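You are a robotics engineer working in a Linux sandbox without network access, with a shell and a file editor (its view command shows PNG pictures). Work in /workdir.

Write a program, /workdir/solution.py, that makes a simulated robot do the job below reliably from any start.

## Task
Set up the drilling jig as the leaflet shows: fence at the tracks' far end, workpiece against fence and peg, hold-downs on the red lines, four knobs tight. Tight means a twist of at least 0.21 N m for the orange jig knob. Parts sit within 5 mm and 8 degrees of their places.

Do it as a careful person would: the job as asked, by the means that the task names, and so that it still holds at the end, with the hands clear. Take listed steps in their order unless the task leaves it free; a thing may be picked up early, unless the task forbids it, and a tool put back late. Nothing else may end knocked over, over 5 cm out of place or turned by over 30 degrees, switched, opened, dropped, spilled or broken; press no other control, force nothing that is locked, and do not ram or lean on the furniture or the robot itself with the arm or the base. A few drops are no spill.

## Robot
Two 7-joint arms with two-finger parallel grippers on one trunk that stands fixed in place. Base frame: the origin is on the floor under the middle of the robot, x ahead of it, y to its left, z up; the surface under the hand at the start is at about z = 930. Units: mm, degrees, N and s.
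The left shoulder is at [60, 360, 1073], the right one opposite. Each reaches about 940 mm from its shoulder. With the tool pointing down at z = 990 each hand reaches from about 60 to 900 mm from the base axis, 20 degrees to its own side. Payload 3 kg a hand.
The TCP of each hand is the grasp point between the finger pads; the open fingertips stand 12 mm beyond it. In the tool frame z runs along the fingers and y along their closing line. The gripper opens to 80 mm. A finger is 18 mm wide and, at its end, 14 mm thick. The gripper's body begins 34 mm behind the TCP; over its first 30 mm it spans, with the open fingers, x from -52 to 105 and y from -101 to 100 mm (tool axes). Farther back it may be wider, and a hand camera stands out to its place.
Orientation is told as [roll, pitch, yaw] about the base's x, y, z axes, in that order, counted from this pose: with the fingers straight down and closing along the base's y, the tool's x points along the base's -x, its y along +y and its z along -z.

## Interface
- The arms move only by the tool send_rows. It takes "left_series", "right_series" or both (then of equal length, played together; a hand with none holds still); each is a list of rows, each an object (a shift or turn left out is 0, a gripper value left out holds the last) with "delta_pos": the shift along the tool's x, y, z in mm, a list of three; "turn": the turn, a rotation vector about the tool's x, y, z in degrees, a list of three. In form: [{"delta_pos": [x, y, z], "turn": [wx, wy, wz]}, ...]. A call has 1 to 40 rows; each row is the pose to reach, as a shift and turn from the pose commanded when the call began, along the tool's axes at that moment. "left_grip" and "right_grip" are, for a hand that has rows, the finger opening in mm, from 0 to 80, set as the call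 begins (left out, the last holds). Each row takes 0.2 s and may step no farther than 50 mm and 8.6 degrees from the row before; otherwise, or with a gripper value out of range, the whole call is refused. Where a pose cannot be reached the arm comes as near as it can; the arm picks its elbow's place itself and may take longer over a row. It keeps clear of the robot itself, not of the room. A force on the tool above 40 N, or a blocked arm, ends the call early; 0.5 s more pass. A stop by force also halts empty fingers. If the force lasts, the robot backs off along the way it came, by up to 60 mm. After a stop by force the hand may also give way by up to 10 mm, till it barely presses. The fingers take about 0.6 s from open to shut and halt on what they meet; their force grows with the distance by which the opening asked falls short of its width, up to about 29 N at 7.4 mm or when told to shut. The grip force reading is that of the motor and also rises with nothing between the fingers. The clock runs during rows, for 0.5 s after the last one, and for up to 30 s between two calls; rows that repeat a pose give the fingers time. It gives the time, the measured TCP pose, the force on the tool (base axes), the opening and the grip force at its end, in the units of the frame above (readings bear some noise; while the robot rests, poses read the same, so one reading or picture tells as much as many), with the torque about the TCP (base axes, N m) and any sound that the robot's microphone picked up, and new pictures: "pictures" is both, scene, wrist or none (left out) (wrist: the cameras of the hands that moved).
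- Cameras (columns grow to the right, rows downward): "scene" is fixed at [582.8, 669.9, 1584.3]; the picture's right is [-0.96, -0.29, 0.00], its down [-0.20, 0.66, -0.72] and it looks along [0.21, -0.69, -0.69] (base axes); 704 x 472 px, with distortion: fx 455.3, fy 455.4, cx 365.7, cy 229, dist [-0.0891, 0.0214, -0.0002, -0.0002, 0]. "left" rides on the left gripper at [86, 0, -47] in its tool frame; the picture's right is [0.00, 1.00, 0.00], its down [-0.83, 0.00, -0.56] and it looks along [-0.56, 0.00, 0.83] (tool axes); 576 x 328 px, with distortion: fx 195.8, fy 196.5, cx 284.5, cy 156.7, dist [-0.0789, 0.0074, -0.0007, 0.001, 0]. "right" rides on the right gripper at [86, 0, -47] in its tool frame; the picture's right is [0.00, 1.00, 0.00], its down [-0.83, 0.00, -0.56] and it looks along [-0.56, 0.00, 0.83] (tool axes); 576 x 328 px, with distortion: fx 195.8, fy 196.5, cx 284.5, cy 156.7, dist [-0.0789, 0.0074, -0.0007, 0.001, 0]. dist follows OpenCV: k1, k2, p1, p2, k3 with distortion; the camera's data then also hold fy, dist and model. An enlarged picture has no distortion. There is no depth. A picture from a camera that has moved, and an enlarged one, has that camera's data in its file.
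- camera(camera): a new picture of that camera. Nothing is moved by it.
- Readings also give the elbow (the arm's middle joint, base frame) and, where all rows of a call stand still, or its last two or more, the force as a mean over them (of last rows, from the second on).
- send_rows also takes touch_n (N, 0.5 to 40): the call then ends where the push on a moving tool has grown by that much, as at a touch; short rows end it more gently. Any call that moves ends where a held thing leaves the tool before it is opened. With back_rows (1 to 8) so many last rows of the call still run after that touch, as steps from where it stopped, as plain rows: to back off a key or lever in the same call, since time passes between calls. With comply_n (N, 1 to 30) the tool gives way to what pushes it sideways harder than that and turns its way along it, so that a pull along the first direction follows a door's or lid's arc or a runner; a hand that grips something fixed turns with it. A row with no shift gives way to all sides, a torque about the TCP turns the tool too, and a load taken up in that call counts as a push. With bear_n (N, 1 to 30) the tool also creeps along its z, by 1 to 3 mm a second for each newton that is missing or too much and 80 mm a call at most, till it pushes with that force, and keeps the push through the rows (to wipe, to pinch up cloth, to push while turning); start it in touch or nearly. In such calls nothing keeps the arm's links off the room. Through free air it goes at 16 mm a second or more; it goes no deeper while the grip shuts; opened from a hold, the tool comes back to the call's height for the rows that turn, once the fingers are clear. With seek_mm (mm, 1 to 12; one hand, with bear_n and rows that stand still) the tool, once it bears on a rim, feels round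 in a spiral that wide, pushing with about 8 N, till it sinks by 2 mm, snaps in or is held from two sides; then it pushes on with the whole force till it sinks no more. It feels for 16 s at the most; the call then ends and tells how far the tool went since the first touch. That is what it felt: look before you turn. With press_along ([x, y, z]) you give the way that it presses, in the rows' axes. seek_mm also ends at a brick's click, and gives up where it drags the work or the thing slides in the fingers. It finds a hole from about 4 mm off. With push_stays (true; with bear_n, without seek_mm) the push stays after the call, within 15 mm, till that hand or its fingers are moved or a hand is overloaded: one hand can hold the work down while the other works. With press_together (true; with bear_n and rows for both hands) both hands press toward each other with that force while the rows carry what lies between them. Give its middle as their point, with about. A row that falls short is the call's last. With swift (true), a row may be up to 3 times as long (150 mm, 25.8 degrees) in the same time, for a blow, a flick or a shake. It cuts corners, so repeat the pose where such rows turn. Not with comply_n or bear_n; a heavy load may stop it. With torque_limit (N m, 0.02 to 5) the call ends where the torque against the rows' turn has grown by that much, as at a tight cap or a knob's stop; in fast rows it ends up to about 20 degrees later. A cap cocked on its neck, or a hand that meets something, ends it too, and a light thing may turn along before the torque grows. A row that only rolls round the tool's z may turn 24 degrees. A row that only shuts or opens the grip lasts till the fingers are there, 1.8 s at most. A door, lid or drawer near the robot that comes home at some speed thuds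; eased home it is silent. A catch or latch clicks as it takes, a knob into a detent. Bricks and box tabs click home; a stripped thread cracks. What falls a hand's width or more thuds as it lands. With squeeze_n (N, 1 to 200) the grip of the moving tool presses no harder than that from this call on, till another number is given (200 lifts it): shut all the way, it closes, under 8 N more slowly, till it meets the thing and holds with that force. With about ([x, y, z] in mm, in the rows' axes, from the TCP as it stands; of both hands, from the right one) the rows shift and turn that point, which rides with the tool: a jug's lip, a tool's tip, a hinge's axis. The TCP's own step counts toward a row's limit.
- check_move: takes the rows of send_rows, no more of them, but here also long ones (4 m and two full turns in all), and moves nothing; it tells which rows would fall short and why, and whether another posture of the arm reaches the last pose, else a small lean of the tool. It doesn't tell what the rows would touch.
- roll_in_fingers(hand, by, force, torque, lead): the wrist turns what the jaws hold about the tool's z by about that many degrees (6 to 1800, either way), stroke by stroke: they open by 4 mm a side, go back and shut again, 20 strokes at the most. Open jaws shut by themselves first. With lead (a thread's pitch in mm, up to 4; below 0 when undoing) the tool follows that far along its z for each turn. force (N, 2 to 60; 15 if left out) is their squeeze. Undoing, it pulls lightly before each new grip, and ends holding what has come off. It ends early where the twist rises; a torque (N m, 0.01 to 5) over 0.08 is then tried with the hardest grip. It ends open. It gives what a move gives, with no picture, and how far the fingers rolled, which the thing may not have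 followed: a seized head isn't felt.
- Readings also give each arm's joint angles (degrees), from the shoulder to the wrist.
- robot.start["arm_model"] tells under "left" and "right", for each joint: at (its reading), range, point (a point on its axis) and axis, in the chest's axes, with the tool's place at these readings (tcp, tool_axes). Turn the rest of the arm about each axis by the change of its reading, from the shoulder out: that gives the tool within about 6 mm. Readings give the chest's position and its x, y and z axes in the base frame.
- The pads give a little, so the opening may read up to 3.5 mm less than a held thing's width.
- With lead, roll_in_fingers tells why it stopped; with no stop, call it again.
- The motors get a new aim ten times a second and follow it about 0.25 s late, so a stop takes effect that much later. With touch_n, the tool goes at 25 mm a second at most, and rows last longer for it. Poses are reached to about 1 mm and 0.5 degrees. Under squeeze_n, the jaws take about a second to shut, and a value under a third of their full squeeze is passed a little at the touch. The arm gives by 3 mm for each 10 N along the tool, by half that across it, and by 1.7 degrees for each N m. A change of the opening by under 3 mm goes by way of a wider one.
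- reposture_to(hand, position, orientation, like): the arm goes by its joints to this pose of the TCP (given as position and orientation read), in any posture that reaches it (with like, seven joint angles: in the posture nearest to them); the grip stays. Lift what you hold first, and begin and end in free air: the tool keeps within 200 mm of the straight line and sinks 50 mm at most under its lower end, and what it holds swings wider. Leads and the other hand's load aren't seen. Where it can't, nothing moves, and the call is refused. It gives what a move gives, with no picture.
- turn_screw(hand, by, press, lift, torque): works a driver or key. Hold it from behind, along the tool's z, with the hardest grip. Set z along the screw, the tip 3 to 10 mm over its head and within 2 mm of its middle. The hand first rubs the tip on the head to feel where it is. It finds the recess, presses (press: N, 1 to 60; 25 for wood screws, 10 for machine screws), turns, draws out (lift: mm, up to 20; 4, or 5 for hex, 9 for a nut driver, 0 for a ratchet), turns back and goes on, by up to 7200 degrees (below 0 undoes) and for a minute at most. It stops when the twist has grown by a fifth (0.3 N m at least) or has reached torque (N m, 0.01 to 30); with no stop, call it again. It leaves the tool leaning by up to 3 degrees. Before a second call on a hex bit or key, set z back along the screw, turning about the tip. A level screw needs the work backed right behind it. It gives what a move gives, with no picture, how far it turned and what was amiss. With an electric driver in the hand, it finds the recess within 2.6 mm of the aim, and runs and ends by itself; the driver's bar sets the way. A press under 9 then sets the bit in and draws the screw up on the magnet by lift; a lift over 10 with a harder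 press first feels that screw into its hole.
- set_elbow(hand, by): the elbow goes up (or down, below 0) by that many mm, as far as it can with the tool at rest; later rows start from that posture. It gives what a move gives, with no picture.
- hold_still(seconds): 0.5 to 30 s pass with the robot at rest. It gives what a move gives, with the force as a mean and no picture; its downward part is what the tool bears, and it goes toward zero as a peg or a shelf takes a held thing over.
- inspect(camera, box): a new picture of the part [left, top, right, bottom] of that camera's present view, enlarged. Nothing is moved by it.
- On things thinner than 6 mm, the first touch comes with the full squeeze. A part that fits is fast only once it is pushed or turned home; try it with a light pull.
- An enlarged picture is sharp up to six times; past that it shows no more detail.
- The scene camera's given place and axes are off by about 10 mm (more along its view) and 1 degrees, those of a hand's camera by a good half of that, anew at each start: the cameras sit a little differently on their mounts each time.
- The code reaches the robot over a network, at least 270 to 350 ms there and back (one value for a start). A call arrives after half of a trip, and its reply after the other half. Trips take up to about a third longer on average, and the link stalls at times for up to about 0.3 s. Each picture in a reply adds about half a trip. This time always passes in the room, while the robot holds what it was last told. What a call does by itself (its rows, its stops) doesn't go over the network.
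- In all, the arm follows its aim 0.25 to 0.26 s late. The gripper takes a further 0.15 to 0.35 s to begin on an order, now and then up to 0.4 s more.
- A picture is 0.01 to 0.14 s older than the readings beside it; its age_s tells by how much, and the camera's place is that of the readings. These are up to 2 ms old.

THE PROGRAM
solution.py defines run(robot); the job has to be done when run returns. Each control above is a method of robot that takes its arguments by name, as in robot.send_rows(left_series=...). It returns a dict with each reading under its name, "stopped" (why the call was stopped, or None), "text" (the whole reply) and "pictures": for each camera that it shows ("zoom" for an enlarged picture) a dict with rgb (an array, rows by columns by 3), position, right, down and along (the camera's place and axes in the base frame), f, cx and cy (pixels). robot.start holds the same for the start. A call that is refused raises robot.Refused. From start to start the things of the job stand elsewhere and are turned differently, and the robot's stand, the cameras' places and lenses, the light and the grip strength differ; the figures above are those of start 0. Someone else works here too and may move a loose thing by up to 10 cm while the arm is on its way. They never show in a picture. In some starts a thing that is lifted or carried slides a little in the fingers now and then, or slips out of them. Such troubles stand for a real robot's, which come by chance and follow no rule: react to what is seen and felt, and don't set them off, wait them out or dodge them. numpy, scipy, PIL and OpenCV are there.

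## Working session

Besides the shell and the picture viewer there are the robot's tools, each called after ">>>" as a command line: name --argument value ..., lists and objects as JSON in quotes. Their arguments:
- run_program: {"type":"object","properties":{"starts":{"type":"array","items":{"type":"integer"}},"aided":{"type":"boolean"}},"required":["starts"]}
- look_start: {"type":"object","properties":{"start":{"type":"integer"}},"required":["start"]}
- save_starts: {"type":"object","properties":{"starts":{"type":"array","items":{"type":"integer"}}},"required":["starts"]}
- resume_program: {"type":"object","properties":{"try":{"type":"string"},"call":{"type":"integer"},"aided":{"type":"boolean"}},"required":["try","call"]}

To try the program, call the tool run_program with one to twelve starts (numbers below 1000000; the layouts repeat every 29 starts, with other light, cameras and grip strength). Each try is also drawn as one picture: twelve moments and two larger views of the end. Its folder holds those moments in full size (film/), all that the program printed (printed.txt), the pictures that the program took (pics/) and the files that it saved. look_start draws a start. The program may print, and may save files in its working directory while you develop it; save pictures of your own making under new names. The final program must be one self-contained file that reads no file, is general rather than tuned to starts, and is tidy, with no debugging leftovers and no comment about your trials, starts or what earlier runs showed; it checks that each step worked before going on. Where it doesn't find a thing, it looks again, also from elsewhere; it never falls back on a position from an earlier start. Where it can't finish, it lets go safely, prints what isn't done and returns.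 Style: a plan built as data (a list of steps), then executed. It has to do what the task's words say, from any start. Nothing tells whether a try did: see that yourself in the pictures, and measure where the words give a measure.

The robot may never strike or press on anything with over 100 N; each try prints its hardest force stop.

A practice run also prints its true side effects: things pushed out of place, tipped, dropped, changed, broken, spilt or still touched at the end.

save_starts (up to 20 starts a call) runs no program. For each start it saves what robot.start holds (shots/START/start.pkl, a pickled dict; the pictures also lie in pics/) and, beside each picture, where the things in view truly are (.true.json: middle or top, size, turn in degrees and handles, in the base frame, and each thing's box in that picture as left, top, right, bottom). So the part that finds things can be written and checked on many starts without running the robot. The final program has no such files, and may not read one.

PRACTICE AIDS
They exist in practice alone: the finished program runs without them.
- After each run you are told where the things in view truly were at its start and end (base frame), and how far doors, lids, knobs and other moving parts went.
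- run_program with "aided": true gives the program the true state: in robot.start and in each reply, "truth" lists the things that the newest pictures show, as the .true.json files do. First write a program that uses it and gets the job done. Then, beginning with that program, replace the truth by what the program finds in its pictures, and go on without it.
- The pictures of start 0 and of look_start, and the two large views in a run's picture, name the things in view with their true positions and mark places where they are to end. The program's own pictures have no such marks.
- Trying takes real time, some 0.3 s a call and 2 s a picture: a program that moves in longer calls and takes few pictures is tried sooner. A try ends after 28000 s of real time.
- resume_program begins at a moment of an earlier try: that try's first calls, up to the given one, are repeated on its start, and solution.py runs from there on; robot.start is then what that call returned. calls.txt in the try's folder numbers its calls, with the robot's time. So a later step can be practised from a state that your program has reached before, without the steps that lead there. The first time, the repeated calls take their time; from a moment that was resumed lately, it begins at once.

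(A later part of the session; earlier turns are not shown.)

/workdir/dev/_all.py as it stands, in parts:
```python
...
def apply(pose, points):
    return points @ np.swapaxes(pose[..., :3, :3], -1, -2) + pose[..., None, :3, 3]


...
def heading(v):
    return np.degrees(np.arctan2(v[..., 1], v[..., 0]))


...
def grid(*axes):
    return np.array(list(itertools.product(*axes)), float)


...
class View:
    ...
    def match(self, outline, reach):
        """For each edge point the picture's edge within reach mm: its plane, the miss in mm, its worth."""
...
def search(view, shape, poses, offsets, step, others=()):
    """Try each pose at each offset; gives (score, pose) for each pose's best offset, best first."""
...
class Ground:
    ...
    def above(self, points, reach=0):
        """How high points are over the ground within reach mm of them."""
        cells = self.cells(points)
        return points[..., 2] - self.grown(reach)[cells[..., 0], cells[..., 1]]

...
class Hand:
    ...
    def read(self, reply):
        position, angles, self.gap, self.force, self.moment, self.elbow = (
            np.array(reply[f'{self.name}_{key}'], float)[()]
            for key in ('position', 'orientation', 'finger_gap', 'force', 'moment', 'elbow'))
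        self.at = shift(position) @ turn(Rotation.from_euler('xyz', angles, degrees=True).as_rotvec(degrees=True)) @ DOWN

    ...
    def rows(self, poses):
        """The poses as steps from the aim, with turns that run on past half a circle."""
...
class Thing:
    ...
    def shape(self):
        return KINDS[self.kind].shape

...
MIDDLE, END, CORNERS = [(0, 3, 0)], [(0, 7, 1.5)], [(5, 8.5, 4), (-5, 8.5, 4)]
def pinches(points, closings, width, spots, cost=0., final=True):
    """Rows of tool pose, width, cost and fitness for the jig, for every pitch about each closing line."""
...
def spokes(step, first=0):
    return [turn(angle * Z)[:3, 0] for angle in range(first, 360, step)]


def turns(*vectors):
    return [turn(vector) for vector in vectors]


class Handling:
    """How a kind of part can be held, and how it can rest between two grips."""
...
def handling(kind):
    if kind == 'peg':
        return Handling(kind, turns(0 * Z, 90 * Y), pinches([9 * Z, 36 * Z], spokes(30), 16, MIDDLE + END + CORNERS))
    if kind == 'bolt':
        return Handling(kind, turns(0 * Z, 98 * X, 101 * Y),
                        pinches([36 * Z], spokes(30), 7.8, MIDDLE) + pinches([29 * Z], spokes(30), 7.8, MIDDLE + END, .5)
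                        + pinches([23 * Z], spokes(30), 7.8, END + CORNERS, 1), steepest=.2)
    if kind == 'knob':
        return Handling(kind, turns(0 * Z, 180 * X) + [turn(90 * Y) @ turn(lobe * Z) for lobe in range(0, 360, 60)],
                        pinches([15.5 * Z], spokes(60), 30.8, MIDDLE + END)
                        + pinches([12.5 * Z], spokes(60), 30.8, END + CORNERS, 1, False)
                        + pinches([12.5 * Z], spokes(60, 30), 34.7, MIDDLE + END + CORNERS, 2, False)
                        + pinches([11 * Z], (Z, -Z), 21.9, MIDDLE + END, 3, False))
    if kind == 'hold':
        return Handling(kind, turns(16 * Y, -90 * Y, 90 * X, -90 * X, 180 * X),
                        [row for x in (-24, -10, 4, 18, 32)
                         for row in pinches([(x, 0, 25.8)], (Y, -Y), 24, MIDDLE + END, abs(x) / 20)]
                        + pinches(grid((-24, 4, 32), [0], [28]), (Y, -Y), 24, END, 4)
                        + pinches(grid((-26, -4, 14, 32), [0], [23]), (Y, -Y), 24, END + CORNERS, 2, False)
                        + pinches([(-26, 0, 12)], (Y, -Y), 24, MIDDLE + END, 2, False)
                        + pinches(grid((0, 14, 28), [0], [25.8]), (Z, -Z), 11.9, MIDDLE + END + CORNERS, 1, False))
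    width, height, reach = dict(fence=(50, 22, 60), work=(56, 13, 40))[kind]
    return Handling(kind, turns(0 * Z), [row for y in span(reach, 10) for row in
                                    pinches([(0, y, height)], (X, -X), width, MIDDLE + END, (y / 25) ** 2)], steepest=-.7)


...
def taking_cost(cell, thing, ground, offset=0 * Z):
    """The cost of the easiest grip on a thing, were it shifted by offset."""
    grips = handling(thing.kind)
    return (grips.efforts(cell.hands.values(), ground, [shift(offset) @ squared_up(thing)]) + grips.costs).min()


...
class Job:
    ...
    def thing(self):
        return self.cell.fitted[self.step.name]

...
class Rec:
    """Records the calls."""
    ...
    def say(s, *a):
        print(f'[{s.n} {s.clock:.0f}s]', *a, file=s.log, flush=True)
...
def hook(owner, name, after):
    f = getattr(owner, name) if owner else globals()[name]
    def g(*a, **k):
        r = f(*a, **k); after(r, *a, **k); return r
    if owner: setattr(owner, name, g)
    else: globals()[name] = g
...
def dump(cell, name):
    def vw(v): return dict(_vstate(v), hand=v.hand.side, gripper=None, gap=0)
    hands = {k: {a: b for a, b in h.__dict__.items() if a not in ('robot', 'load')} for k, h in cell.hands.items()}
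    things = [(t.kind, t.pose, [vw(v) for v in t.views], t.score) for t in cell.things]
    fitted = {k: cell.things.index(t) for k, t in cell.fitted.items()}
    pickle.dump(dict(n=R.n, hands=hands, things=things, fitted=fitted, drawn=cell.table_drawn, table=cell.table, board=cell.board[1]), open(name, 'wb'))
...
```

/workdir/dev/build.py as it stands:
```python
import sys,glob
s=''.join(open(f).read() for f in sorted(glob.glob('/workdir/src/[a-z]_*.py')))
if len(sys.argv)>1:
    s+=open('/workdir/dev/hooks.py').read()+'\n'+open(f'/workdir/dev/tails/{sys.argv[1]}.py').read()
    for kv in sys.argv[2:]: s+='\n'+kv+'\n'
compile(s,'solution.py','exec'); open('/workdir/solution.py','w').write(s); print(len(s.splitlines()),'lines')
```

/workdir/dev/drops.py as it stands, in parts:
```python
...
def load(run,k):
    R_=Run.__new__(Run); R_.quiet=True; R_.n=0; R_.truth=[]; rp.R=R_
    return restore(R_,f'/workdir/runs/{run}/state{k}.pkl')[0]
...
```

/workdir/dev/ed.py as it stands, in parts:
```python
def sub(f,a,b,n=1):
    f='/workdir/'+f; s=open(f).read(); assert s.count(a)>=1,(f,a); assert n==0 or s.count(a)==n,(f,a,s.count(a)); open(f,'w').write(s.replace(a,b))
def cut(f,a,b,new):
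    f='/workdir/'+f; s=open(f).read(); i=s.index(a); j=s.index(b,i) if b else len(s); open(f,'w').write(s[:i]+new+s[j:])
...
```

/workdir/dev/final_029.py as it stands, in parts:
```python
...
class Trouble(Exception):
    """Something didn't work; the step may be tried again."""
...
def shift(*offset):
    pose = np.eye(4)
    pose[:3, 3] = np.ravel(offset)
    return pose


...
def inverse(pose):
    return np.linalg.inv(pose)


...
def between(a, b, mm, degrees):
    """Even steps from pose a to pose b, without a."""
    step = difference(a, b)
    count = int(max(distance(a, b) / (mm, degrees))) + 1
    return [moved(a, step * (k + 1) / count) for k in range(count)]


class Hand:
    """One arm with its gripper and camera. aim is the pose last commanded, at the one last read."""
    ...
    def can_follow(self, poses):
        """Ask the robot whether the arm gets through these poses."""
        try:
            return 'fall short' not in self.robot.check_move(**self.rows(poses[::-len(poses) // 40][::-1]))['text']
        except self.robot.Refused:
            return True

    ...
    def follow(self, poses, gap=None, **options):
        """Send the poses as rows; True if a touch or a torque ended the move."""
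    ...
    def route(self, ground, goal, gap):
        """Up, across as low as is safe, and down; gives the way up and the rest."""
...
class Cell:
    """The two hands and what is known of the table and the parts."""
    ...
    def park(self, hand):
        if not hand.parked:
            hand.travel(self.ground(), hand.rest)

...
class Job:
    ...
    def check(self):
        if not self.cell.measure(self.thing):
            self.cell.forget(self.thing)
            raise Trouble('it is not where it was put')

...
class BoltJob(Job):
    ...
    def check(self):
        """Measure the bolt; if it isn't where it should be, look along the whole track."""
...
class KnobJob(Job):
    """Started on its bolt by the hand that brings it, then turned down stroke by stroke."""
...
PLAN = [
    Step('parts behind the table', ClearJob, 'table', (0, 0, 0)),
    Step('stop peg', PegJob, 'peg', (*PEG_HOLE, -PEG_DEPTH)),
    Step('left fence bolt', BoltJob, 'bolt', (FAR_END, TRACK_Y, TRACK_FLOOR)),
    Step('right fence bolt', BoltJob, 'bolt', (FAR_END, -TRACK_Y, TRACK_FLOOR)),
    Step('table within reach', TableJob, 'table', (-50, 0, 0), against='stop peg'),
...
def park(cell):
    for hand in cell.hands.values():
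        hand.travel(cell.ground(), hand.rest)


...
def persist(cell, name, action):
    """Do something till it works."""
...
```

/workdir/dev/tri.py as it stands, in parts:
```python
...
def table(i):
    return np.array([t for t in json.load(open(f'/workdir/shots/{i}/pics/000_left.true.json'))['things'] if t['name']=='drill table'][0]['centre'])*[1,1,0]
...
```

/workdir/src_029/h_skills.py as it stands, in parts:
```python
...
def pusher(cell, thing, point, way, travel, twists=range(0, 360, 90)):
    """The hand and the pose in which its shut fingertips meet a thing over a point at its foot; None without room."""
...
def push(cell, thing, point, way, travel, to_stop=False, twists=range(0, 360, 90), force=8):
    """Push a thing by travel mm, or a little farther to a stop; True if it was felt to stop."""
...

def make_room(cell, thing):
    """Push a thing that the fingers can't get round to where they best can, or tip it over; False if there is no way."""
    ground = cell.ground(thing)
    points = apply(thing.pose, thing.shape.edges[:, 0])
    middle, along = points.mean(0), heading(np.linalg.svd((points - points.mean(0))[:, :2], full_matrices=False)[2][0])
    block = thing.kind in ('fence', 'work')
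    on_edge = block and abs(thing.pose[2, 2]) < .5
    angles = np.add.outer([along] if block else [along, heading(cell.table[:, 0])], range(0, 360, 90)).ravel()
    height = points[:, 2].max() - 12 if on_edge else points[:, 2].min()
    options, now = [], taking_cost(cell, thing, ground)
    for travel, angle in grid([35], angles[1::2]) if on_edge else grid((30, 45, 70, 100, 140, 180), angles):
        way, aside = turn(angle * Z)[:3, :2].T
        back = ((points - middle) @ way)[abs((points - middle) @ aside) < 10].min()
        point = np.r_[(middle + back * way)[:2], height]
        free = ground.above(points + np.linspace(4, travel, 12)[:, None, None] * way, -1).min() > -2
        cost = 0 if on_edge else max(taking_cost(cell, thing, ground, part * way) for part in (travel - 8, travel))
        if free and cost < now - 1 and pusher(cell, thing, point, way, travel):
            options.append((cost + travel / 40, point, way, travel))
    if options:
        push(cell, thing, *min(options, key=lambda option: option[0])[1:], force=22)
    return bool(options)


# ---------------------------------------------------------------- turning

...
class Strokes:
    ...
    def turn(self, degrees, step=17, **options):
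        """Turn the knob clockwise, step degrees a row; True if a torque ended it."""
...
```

```bash
cd /workdir; cmp solution.py dev/final_029.py && echo "solution.py unchanged"; diff -rq src src_029 && echo "src unchanged"; pgrep -fa t41.py; cat /tmp/c1.txt /tmp/c2.txt
```

```text
solution.py unchanged
src unchanged
   FAIL 371 k 14 [  41. -102.   26.] up [ 0.27 -0.   -0.96] x82 y-8 z82 T[711.  40.]  15s
   FAIL 374 k 13 [  55. -162.   -5.] up [-0.51  0.86 -0.  ] x-30 y-30 z-120 T[710.  40.]  11s
   FAIL 387 k 13 [ 123. -162.  -24.] up [ 0. -1. -0.] x-161 y175 z-71 T[709. -60.]  11s
hold 47 / 50 helped 2 346 s
   FAIL 1 k 1 [ 12. 162. -28.] up [-1.  0.  0.] x35 y94 z4 T[710.  40.]  12s
   FAIL 8 k 1 [ 68. 158. -28.] up [-1. -0.  0.] x-3 y90 z0 T[760.  90.]  9s
   FAIL 9 k 1 [100. 349. -28.] up [-1.  0.  0.] x178 y179 z89 T[760.  90.] push70@90 21s
   FAIL 10 k 1 [159. 272. -28.] up [-1.  0.  0.] x137 y147 z57 T[760.  90.] aside:bolt 22s
   FAIL 18 k 1 [ 42. 162. -28.] up [-1.  0. -0.] x107 y90 z0 T[760. -10.] aside:bolt 19s
   FAIL 48 k 1 [101. 250. -28.] up [-1. -0.  0.] x-25 y88 z-2 T[710. -60.] aside:bolt aside:bolt 45s
peg 44 / 50 helped 9 568 s
   FAIL 129 k 11 [-132.   -3.  -29.] up [ 0.    0.99 -0.13] x180 y90 z90 T[710.  90.]  12s
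   FAIL 131 k 11 [-170.   71.  -41.] up [-0.    0.99 -0.13] x167 y77 z77 T[710.  90.]  9s
   FAIL 137 k 2 [151. 283. -29.] up [ 0.    0.99 -0.13] x-110 y160 z160 T[760.  90.]  9s
   FAIL 145 k 3 [-93. 162. -12.] up [-0.  0.  1.] x-174 y-84 z-176 T[710. -10.]  12s
   FAIL 157 k 10 [-163.  100.  -35.] up [ 0.    0.91 -0.41] x-66 y-156 z-156 T[709. -60.] push70@-90 26s
   FAIL 163 k 10 [-156.   60.  -35.] up [ 0.    0.91 -0.41] x-36 y-126 z-126 T[711.  89.]  12s
   FAIL 170 k 2 [-158.   87.  -34.] up [-0.89 -0.   -0.46] x30 y-60 z-150 T[710.  40.]  13s
bolt 53 / 60 helped 7 434 s
   FAIL 243 k 7 [177.  13. -25.] up [-0.  0. -1.] x130 y40 z-31 T[719.  86.]  17s
   FAIL 249 k 7 [  68. -189.  -21.] up [-0.84  0.    0.54] x-163 y-73 z-163 T[721. -14.] aside:knob aside:work 74s
   FAIL 251 k 7 [  99. -249.  -20.] up [-1. -0.  0.] x-26 y86 z-4 T[721. -14.] aside:hold aside:knob 90s
knob 57 / 60 helped 4 978 s
```

```bash
cd /workdir
cat runs/0{1[5-9],2*,30}_*/printed.txt 2>/dev/null | grep -a "slipped out" | sed 's/.*: the //' | sort | uniq -c; ls -d runs/0{1[5-9],2*,30}_* | wc -l
cd dev; cat > t43.py <<'EOF'
import glob,re,numpy as np
for d in sorted(glob.glob('/workdir/runs/02[0-8]_*')):
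    try: L=open(d+'/log.txt',errors='ignore').read().split('\n')
    except: continue
    for i,l in enumerate(L):
        if 'TROUBLE' in l and 'slipped out' in l:
            j=max(k for k in range(i) if ' PICK ' in L[k]); rows=[x for x in L[j:i] if re.match(r'\[\d+ \d+s\]   [lr] ',x)]
            pos=lambda x:np.array(eval(re.search(r'\[[-\d., ]+\]',x[8:].split('}')[-1]).group(0)))
            g=[k for k,x in enumerate(rows) if "grip': 0" in x]
            if not g: continue
            a,b=pos(rows[g[0]]),pos(rows[-1]); nxt=[x for x in L[i:i+200] if ' relocate True '+l.split()[4] in x][:1]
            print(d[-12:],l.split()[4],'calls',len(rows)-g[0]-1,'from',a.round(),'moved',(b-a).round(),'found',nxt[0].split(']')[1].split('[')[1] if nxt else '',re.search(r'tilt (\S+)',nxt[0]).group(1) if nxt else '')
EOF
python3 t43.py
```

```text
      2     raise Trouble(f'the {self.load.kind} slipped out of the fingers')
      3 bolt slipped out of the fingers
      2 fence slipped out of the fingers
      5 hold slipped out of the fingers
      5 knob slipped out of the fingers
      4 peg slipped out of the fingers
      2 work slipped out of the fingers
120
/022_start44 peg calls 2 from [634.  47. 995.] moved [43. 24. 43.] found 688.1  80.9 986.  90.0
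/022_start44 bolt calls 2 from [530.  46. 969.] moved [31. 66. 39.] found  
/023_start59 hold calls 2 from [ 686. -472.  962.] moved [ 5. 54. 45.] found  665.5 -487.8  938.7 15.7
/023_start80 hold calls 2 from [ 611. -257.  972.] moved [102. 298.  48.] found  668.4 -131.5  948.8 15.7
/023_start80 knob calls 2 from [ 824. -230.  961.] moved [-26. 117.  54.] found  686.8 -268.1  953.9 1.3
/023_start85 fence calls 2 from [849. 177. 967.] moved [-45. -63.  86.] found  
024_start102 hold calls 2 from [ 800. -370.  945.] moved [-89. 241.  64.] found  729.1 -233.9  954.3 90.0
024_start104 peg calls 2 from [853. 363. 982.] moved [ -80. -204.   48.] found 821.2 283.3 964.5 0.0
024_start104 hold calls 2 from [ 820. -224.  964.] moved [-162.  267.   53.] found 657.   40.8 985.6 15.9
024_start108 bolt calls 2 from [765. 441. 972.] moved [-186. -473.   60.] found  624.1  100.7 1002.3 0.0
024_start109 fence calls 2 from [745. 296. 966.] moved [ 11. -31.  85.] found 764.  296.7 958.  0.0
025_start117 hold calls 2 from [ 775. -348.  970.] moved [-46. 163.  67.] found  714.4 -300.4  958.4 179.8
027_start147 knob calls 2 from [ 685. -507.  951.] moved [ 56. 265.  89.] found  615.2 -345.   952.8 0.0
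028_start175 knob calls 2 from [ 690. -410.  960.] moved [ 59. 138.  52.] found  704.5 -374.4  953.2 0.0
028_start175 bolt calls 7 from [ 608. -100. 1019.] moved [-14. -60.  -1.] found  514.5 -153.6  938.3 101.0
```

```bash
cd /workdir; grep -n "force=22\|force=[0-9]*" src_02*/h_skills.py | cut -c1-170; cd dev; python3 - <<'EOF'
from ed import *
cut(H,"def make_room(cell, thing):","# ---------------------------------------------------------------- turning",'''def rear_points(points, way):
    """Places at the rear of a thing's points from which to push it that way, each with its distance from the middle."""
    middle, aside = points.mean(0), np.cross(Z, way)
    across = (points - middle) @ aside
    for off in np.r_[0, np.outer((.5, 1), (across.min(), across.max())).ravel()]:
        strip = points[abs(across - off) < 10]
        if len(strip):
            point = middle + off * aside + ((strip - middle) @ way).min() * way
            yield abs(off), np.r_[point[:2], strip[:, 2].min()]


def make_room(cell, thing):
    """Push a thing that the fingers can't get round to where they best can, or tip it over; False if there is no way."""
    ground = cell.ground(thing)
    points = apply(thing.pose, thing.shape.edges[:, 0])
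    along = heading(np.linalg.svd((points - points.mean(0))[:, :2], full_matrices=False)[2][0])
    on_edge = thing.kind in ('fence', 'work') and abs(thing.pose[2, 2]) < .5
    angles = np.r_[along + np.arange(0, 360, 90), heading(cell.table[:, 0]) + np.arange(0, 360, 45)]
    options, now = [], taking_cost(cell, thing, ground)
    for travel, angle, tips in np.r_[grid([35], angles[1:4:2], [1])[:2 * on_edge], grid((30, 45, 70, 100, 140, 180), angles, [0])]:
        way = turn(angle * Z)[:3, 0]
        if ground.above(points + np.linspace(4, travel, 24)[:, None, None] * way, -1).min() > -2:
            cost = 0 if tips else max(taking_cost(cell, thing, ground, part * way) for part in (travel - 8, travel))
            for off, point in rear_points(points, way) if cost < now - 1 else []:
                point[2] = points[:, 2].max() - 12 if tips else point[2]
                options.append((cost + travel / 40 + off / 4, point, way, travel))
    for _, point, way, travel in sorted(options, key=lambda option: option[0]):
        if pusher(cell, thing, point, way, travel):
            push(cell, thing, point, way, travel, force=22)
            return True
    return False


''')
sub(G,"""        return Handling(kind, turns(0 * Z, 90 * Y), pinches([9 * Z, 36 * Z], spokes(30), 16, MIDDLE + END + CORNERS))
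""","""        return Handling(kind, turns(0 * Z, 90 * Y), pinches([9 * Z, 36 * Z], spokes(30), 16, MIDDLE + END + CORNERS)
                        + pinches([22.5 * Z], (Z, -Z), 45, END + CORNERS, 4, False))
""")
EOF
export OMP_NUM_THREADS=1 OPENBLAS_NUM_THREADS=1
(timeout 560 python3 t41.py drops.pkl work,hold,peg,knob 602 631 666 371 374 387 1 8 9 10 18 48 243 > /tmp/c1.txt 2>&1 &) ; timeout 560 python3 t41.py drops.pkl bolt,fence 129 131 137 145 157 163 170 483 487 499 505 508 511 512 528 529 534 536 539 543 550 567 582 593 599 > /tmp/c2.txt 2>&1; sleep 20; cat /tmp/c1.txt /tmp/c2.txt
```

```text
src_027/h_skills.py:152:def push(cell, thing, point, way, travel, to_stop=False, twists=range(0, 360, 90), force=8):
src_027/h_skills.py:188:        push(cell, thing, *min(options, key=lambda option: option[0])[1:], force=22)
src_028/h_skills.py:152:def push(cell, thing, point, way, travel, to_stop=False, twists=range(0, 360, 90), force=8):
src_028/h_skills.py:188:        push(cell, thing, *min(options, key=lambda option: option[0])[1:], force=22)
src_029/h_skills.py:152:def push(cell, thing, point, way, travel, to_stop=False, twists=range(0, 360, 90), force=8):
src_029/h_skills.py:188:        push(cell, thing, *min(options, key=lambda option: option[0])[1:], force=22)
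   FAIL 602 k 12 [ -45. -172.   -9.] up [-0.72 -0.    0.69] x-90 y-0 z-90 T[710.  39.] aside:knob 15s
   ok   631 k 12 [ -41. -201.  -26.] up [-0.  0.  1.] x93 y-177 z62 T[709. -11.] push100@-177 0 12s
   ok   666 k 12 [  -9. -182.   -8.] up [-0.57  0.06  0.82] x-80 y7 z-88 T[712. -10.] push180@180 1 3s
work 2 / 3 helped 2 30 s
   FAIL 371 k 14 [  41. -102.   26.] up [ 0.27 -0.   -0.96] x82 y-8 z82 T[711.  40.]  22s
   ok   374 k 13 [  55. -162.   -5.] up [-0.51  0.86 -0.  ] x-30 y-30 z-120 T[710.  40.] push140@-180 92 71 42 2 28s
   ok   387 k 13 [ 123. -162.  -24.] up [ 0. -1. -0.] x-161 y175 z-71 T[709. -60.] push70@-1 95 70 40 1 27s
hold 2 / 3 helped 2 78 s
   ok   1 k 1 [ 12. 162. -28.] up [-1.  0.  0.] x35 y94 z4 T[710.  40.] push180@-180 41 24 27s
   ok   8 k 1 [ 68. 158. -28.] up [-1. -0.  0.] x-3 y90 z0 T[760.  90.] 49 22 11s
   ok   9 k 1 [100. 349. -28.] up [-1.  0.  0.] x178 y179 z89 T[760.  90.] push70@135 39 22 22s
   ok   10 k 1 [159. 272. -28.] up [-1.  0.  0.] x137 y147 z57 T[760.  90.] aside:bolt push180@90 60 22 39s
   ok   18 k 1 [ 42. 162. -28.] up [-1.  0. -0.] x107 y90 z0 T[760. -10.] 48 24 8s
   ok   129 k 11 [-132.   -3.  -29.] up [ 0.    0.99 -0.13] x180 y90 z90 T[710.  90.] push180@90 61 43 0 40s
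   ok   131 k 11 [-170.   71.  -41.] up [-0.    0.99 -0.13] x167 y77 z77 T[710.  90.] push100@180 61 43 0 17s
   ok   137 k 2 [151. 283. -29.] up [ 0.    0.99 -0.13] x-110 y160 z160 T[760.  90.] push140@90 77 44 0 15s
   ok   145 k 3 [-93. 162. -12.] up [-0.  0.  1.] x-174 y-84 z-176 T[710. -10.] push30@180 4 19s
   ok   157 k 10 [-163.  100.  -35.] up [ 0.    0.91 -0.41] x-66 y-156 z-156 T[709. -60.] push45@114 65 43 0 20s
   ok   163 k 10 [-156.   60.  -35.] up [ 0.    0.91 -0.41] x-36 y-126 z-126 T[711.  89.] push70@135 73 45 0 38s
   ok   170 k 2 [-158.   87.  -34.] up [-0.89 -0.   -0.46] x30 y-60 z-150 T[710.  40.] push45@120 54 0 16s
bolt 7 / 7 helped 7 166 s
   FAIL 483 k 6 [156. -15. -20.] up [-0. -0.  1.] x2 y92 z25 T[710.  90.]  2s
   FAIL 487 k 6 [188.   2. -20.] up [-0.  0.  1.] x12 y102 z-76 T[711.  40.]  2s
   FAIL 499 k 6 [104.   9.  23.] up [-0.29  0.22  0.93] x39 y125 z0 T[710.  40.]  2s
   FAIL 505 k 6 [143.  16.  10.] up [-0.19 -0.18  0.96] x-44 y48 z0 T[723. -14.]  2s
   FAIL 508 k 6 [106. -24.  35.] up [-0.95  0.11  0.28] x42 y112 z20 T[710.  39.]  2s
   FAIL 511 k 6 [133. -19.  12.] up [-0.26  0.27  0.93] x49 y134 z0 T[710.  39.]  2s
   FAIL 512 k 6 [82. 19. 32.] up [-0.34  0.13  0.93] x22 y109 z0 T[710.  40.]  2s
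   ok   528 k 6 [82. 40. 32.] up [-0.3   0.21  0.93] x37 y123 z0 T[710.  90.] push30@-57 26 2 4s
   FAIL 529 k 6 [65.  9. 41.] up [-0.83 -0.08  0.56] x169 y-94 z180 T[710.  90.] push180@90 aside:bolt 10s
   FAIL 534 k 6 [ 61. 173.  19.] up [-0.95  0.19  0.26] x-90 y-35 z-128 T[710.  40.] push35@55 push35@-124 push35@-123 aside:bolt 7s
   ok   536 k 6 [ 10. 182. -20.] up [0. 0. 1.] x90 y-180 z-86 T[710.  90.] push45@45 2 7s
   FAIL 539 k 6 [97. 27. 25.] up [-1. -0.  0.] x-96 y56 z-34 T[710.  90.] push35@-34 3s
   ok   543 k 6 [65. -1. 41.] up [-0.87 -0.08  0.48] x169 y-93 z180 T[710.  39.] push180@90 26 3s
   FAIL 550 k 6 [77. 75. 41.] up [-0.77 -0.14  0.62] x-155 y-55 z-138 T[719.  86.]  2s
   ok   567 k 6 [ 22. 192. -20.] up [-0.  0.  1.] x-96 y-6 z-110 T[710. -60.] push180@180 3 7s
   FAIL 582 k 6 [99. 21. 25.] up [-1.  0. -0.] x-112 y-115 z155 T[710.  39.]  3s
   FAIL 593 k 6 [ 64. 213. -11.] up [-1.  0.  0.] x131 y-171 z99 T[722.  87.]  1s
   FAIL 599 k 6 [111. 119.  25.] up [-1. -0.  0.] x145 y-64 z-154 T[722.  87.] push35@34 aside:bolt 5s
fence 4 / 18 helped 4 65 s
```

```bash
cd /workdir; cat /tmp/c1.txt | tail -4; grep -a -A9 "PUSH" runs/02[2-8]_*/log.txt | grep -a -B6 -A1 "'touch_n': 2[02]" | grep -a "PUSH\|touch_n': 2[02]" | sed 's/ M \[[^]]*\]//; s/ q \[[^]]*\]//; s/runs.//; s/.log.txt//' | cut -c1-200 | head -30; echo; grep -a -A9 "PUSH \(peg\|knob\|hold\|fence\)" runs/02[2-8]_*/log.txt | grep -a "PUSH\|touch_n" | sed 's/ M \[[^]]*\]//; s/ q \[[^]]*\]//; s/runs.//; s/.log.txt//' | cut -c1-200 | head -40
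```

```text
   ok   10 k 1 [159. 272. -28.] up [-1.  0.  0.] x137 y147 z57 T[760.  90.] aside:bolt push180@90 60 22 39s
   ok   18 k 1 [ 42. 162. -28.] up [-1.  0. -0.] x107 y90 z0 T[760. -10.] 48 24 8s
   FAIL 48 k 1 [101. 250. -28.] up [-1. -0.  0.] x-25 y88 z-2 T[710. -60.] aside:bolt aside:bolt 56s
peg 5 / 6 helped 3 163 s
027_start129:[304 546s] PUSH fence [1.   0.01 0.  ] 45.0
027_start129-[310 566s]   l 13 {'touch_n': 22} [647.1, 228.1, 957.1] [0.3, -0.2, 0.5] F [-1.5, 0.4, 0.0] g 0.0  
027_start129-[311 568s]   l 8 {'touch_n': 20} [651.1, 227.7, 957.5] [0.4, -0.3, 0.5] F [-2.5, 0.4, 1.5] g 0.0  
027_start161:[1308 2792s] PUSH hold [ 1.   -0.01  0.  ] 45.0
027_start161-[1312 2829s]   r 13 {'touch_n': 22} [829.9, -158.8, 963.8] [15.1, 0.0, -0.3] F [-0.2, -0.1, -0.7] g 0.0  
027_start161-[1313 2832s]   r 8 {'touch_n': 20} [834.7, -157.9, 964.2] [14.8, 0.2, -0.3] F [-0.2, -0.3, -0.3] g 0.0  
027_start161:[1325 2872s] PUSH hold [ 1.   -0.01  0.  ] 30.0
027_start161-[1330 2900s]   r 9 {'touch_n': 22} [858.0, -158.8, 963.1] [15.3, -10.0, -2.0] F [-0.2, 0.6, 0.1] g 0.1  
027_start161-[1331 2903s]   r 8 {'touch_n': 20} [862.5, -158.9, 962.1] [15.3, -10.0, -2.0] F [0.5, -0.9, 0.5] g 0.1  

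022_start42:[197 436s] PUSH fence [1.   0.01 0.  ] 30.0
022_start42-[199 451s]   l 5 {'touch_n': 4} [598.4, 227.7, 957.9] [0.2, 0.2, 0.6] F [0.3, -0.8, 0.2] g 0.0  
022_start42-[200 453s]   l 9 {'touch_n': 5} [611.2, 228.7, 957.3] [0.2, 0.1, 0.6] F [0.2, -0.2, 0.7] g 0.0 stopped in row 5 (left hand): TOUCH 
022_start42:[206 459s] PUSH fence [1.   0.01 0.  ] 30.0
022_start42-[208 468s]   l 5 {'touch_n': 4} [602.9, 227.9, 957.9] [-0.3, 0.0, 1.0] F [-0.1, 0.3, -0.8] g 0.0  
022_start42-[211 473s]   l 9 {'touch_n': 5} [622.2, 228.7, 958.1] [0.2, -0.1, 0.6] F [-0.1, 0.7, 0.8] g 0.0 stopped in row 7 (left hand): TOUCH 
022_start42:[217 478s] PUSH fence [1.   0.01 0.  ] 30.0
022_start42-[219 487s]   l 5 {'touch_n': 4} [617.4, 228.2, 956.6] [-0.1, 0.3, 0.5] F [0.0, -0.1, -0.2] g 0.0  
022_start42-[220 489s]   l 9 {'touch_n': 5} [627.3, 227.9, 957.3] [-0.2, 0.2, 0.5] F [-0.1, -1.6, 0.0] g 0.0 stopped in row 4 (left hand): TOUCH 
022_start42:[226 495s] PUSH fence [1.   0.01 0.  ] 30.0
022_start42-[228 504s]   l 5 {'touch_n': 4} [620.0, 228.8, 957.3] [0.2, -0.1, 0.5] F [0.3, 0.5, 0.6] g 0.0  
022_start42-[229 507s]   l 9 {'touch_n': 5} [642.6, 228.3, 956.2] [0.2, -0.1, 0.5] F [0.8, 0.6, 0.4] g 0.0 stopped in row 7 (left hand): TOUCH 
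024_start103:[795 1499s] PUSH hold [ 1.   -0.01  0.  ] 100.0
024_start103-[798 1516s]   r 4 {'touch_n': 4} [773.4, -158.9, 959.1] [-19.5, -0.2, 90.0] F [0.1, 0.1, 0.2] g 0.0  
024_start103-[800 1519s]   r 27 {'touch_n': 8} [794.7, -159.4, 962.8] [-20.0, -0.1, 89.5] F [0.6, -0.1, -0.2] g 0.0 stopped in row 7 (right hand): TOUCH 
024_start103:[805 1530s] PUSH hold [ 1. -0.  0.] 70.0
024_start103-[808 1540s]   r 4 {'touch_n': 4} [780.3, -159.6, 959.9] [-20.0, 0.2, 89.8] F [1.0, -0.4, 0.7] g 0.3  
024_start103-[810 1543s]   r 19 {'touch_n': 8} [800.6, -159.2, 962.8] [-20.0, 0.2, 89.8] F [-0.6, -1.6, 1.1] g 0.3 stopped in row 7 (right hand): TOUCH 
024_start103:[815 1553s] PUSH hold [ 1. -0.  0.] 70.0
024_start103-[818 1564s]   r 5 {'touch_n': 4} [784.8, -160.0, 960.2] [-20.0, -0.3, 89.7] F [-0.8, -0.6, 0.1] g 0.0  
024_start103-[820 1567s]   r 19 {'touch_n': 8} [814.0, -159.3, 963.2] [-19.9, 0.2, 89.7] F [-1.3, -0.1, 2.6] g 0.0 stopped in row 9 (right hand): TOUCH 
024_start103:[825 1577s] PUSH hold [ 1. -0.  0.] 70.0
024_start103-[828 1587s]   r 4 {'touch_n': 4} [797.4, -159.9, 959.3] [-20.3, -0.1, 89.7] F [-0.2, 0.1, 0.2] g 0.2  
024_start103-[830 1591s]   r 19 {'touch_n': 8} [830.0, -160.4, 963.9] [-19.9, -0.2, 90.2] F [-2.4, -1.0, 2.7] g 0.2 stopped in row 10 (right hand): TOUCH 
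024_start103:[842 1610s] PUSH hold [1. 0. 0.] 30.0
024_start103-[845 1623s]   r 4 {'touch_n': 4} [818.5, -157.8, 959.5] [14.9, -10.3, -1.1] F [0.3, 0.3, -0.7] g 0.0  
024_start103-[847 1626s]   r 9 {'touch_n': 8} [852.6, -160.0, 961.7] [15.0, -9.7, -1.1] F [0.5, 1.0, 0.2] g 0.0  
024_start103-[848 1629s]   r 8 {'touch_n': 6} [856.9, -158.7, 961.8] [15.0, -9.8, -1.1] F [-0.4, 0.1, -0.1] g 0.0  
025_start119:[232 410s] PUSH fence [ 1.   -0.02  0.  ] 70.0
025_start119-[235 428s]   l 5 {'touch_n': 4} [579.8, 279.4, 960.8] [-0.1, -0.2, -1.1] F [-0.1, 0.2, 0.2] g 0.0  
025_start119-[237 431s]   l 19 {'touch_n': 8} [597.0, 278.9, 961.8] [-0.2, 0.3, -1.1] F [-0.7, -1.1, -0.8] g 0.0 stopped in row 6 (left hand): TOUCH 
025_start119:[244 438s] PUSH fence [ 1.   -0.02  0.  ] 45.0
025_start119-[247 452s]   l 5 {'touch_n': 4} [590.8, 278.8, 962.3] [0.1, -0.4, -1.0] F [-0.3, 0.3, -0.7] g 0.1  
025_start119-[248 453s]   l 13 {'touch_n': 8} [600.6, 278.2, 962.0] [0.1, -0.4, -1.0] F [-0.2, 0.2, -0.1] g 0.1 stopped in row 4 (left hand): TOUCH 
025_start119:[255 461s] PUSH fence [ 1.   -0.02  0.  ] 45.0
025_start119-[258 471s]   l 5 {'touch_n': 4} [593.3, 279.3, 961.9] [0.0, 0.4, -1.2] F [0.5, -0.5, 0.2] g 0.1  
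025_start119-[259 473s]   l 13 {'touch_n': 8} [610.1, 278.1, 962.3] [0.0, 0.4, -1.2] F [-0.5, 0.0, -1.1] g 0.1 stopped in row 6 (left hand): TOUCH 
025_start119:[266 480s] PUSH fence [ 1.   -0.02  0.  ] 30.0
025_start119-[269 489s]   l 5 {'touch_n': 4} [604.3, 279.4, 962.1] [-0.1, -0.2, -1.2] F [-0.7, -0.7, 0.3] g 0.0  
025_start119-[270 491s]   l 9 {'touch_n': 8} [623.0, 279.6, 961.5] [-0.1, -0.2, -1.1] F [0.1, 0.1, -0.4] g 0.0 stopped in row 7 (left hand): TOUCH 
```

```bash
cd /workdir/dev; cat > tails/drop.py <<'EOF'
ARMED = [False]; CHANCE = dict(peg=1, bolt=.5, fence=.6, knob=.4, work=1, hold=.7)
RNG = np.random.default_rng(); CELL = [None]
_travel = Hand.travel
def travel(h, ground, goal, gap=None):
    if h.load and ARMED[0]:
        ARMED[0] = False; cell = CELL[0]; rel = inverse(cell.table); kind = h.load.kind
        mid = lambda tool: apply(rel @ tool @ h.held, h.load.shape.middle[None])[0]
        if kind == 'work' and mid(h.aim)[1] < -160 and RNG.random() < .6:
            spot = cell.table @ shift(RNG.uniform(-40, -16), RNG.uniform(-200, -190), 4) @ turn(90 * np.sign(heading((rel @ h.at @ h.held)[:, 0])) * Z) @ inverse(h.held)
            goal, how = spot, 'spot'
        else:
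            how = 'wall' if RNG.random() < .5 else 'any'
        up, rest = h.route(ground, goal, h.gap); way = up + rest
        if h.can_follow(way):
            n = int(RNG.uniform(.2, .85) * len(way)) + 1
            if how == 'spot': n = len(way)
            if how == 'wall':
                way = [p for a, b in zip([h.aim] + way, way) for p in between(a, b, 15, 8)]
                out = np.array([max(abs(mid(p)[0]) - 120, abs(mid(p)[1]) - 150) for p in way])
                n = max(int(abs(out - RNG.uniform(15, 45)).argmin()) + 1, min(4, len(way)))
            h.follow(way[:n]); R.say('DROP', kind, how, mid(h.at).round())
            h.follow(way[n:n + 2 * (how == 'any')] or [h.aim], h.gap + 14)
            h.follow([h.aim] * 2); 
            if how != 'spot' or True:
                h.gap = np.float64(0); raise Trouble(f'the {kind} slipped out of the fingers')
    return _travel(h, ground, goal, gap)
Hand.travel = travel
KnobJob.finish = lambda s: s.check()
hook(None, 'make_room', lambda r, c, t: (R.say('ROOM', r, t.kind, apply(inverse(c.table), t.middle[None])[0].round(), t.pose[2, :3]), r or dump(c, f'stuck{R.n}.pkl')))
def run(robot):
    global R
    R = Rec(robot); done = []
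    try:
        cell = CELL[0] = Cell(R); persist(cell, 'calibration', cell.calibrate_cameras); persist(cell, 'survey', cell.survey); dump(cell, 'state0.pkl')
        for k in range(17):
            R.say('=== STEP', k, PLAN[k].name); ARMED[0] = RNG.random() < CHANCE.get(PLAN[k].kind, 0)
            persist(cell, PLAN[k].name, PLAN[k].job(cell, PLAN[k]).do); dump(cell, f'state{k+1}.pkl'); done.append((k + 1, R.n))
        park(cell)
    except Exception:
        R.say(traceback.format_exc())
    R.say('DONE', done)
    raise SystemError(f'test build {done[-1:]}')
def print(*a, **k):
    if 'file' in k: __import__('builtins').print(*a, **k)
EOF
cd ..; python3 dev/build.py drop "LIMIT=4500"
```

```text
2309 lines
```

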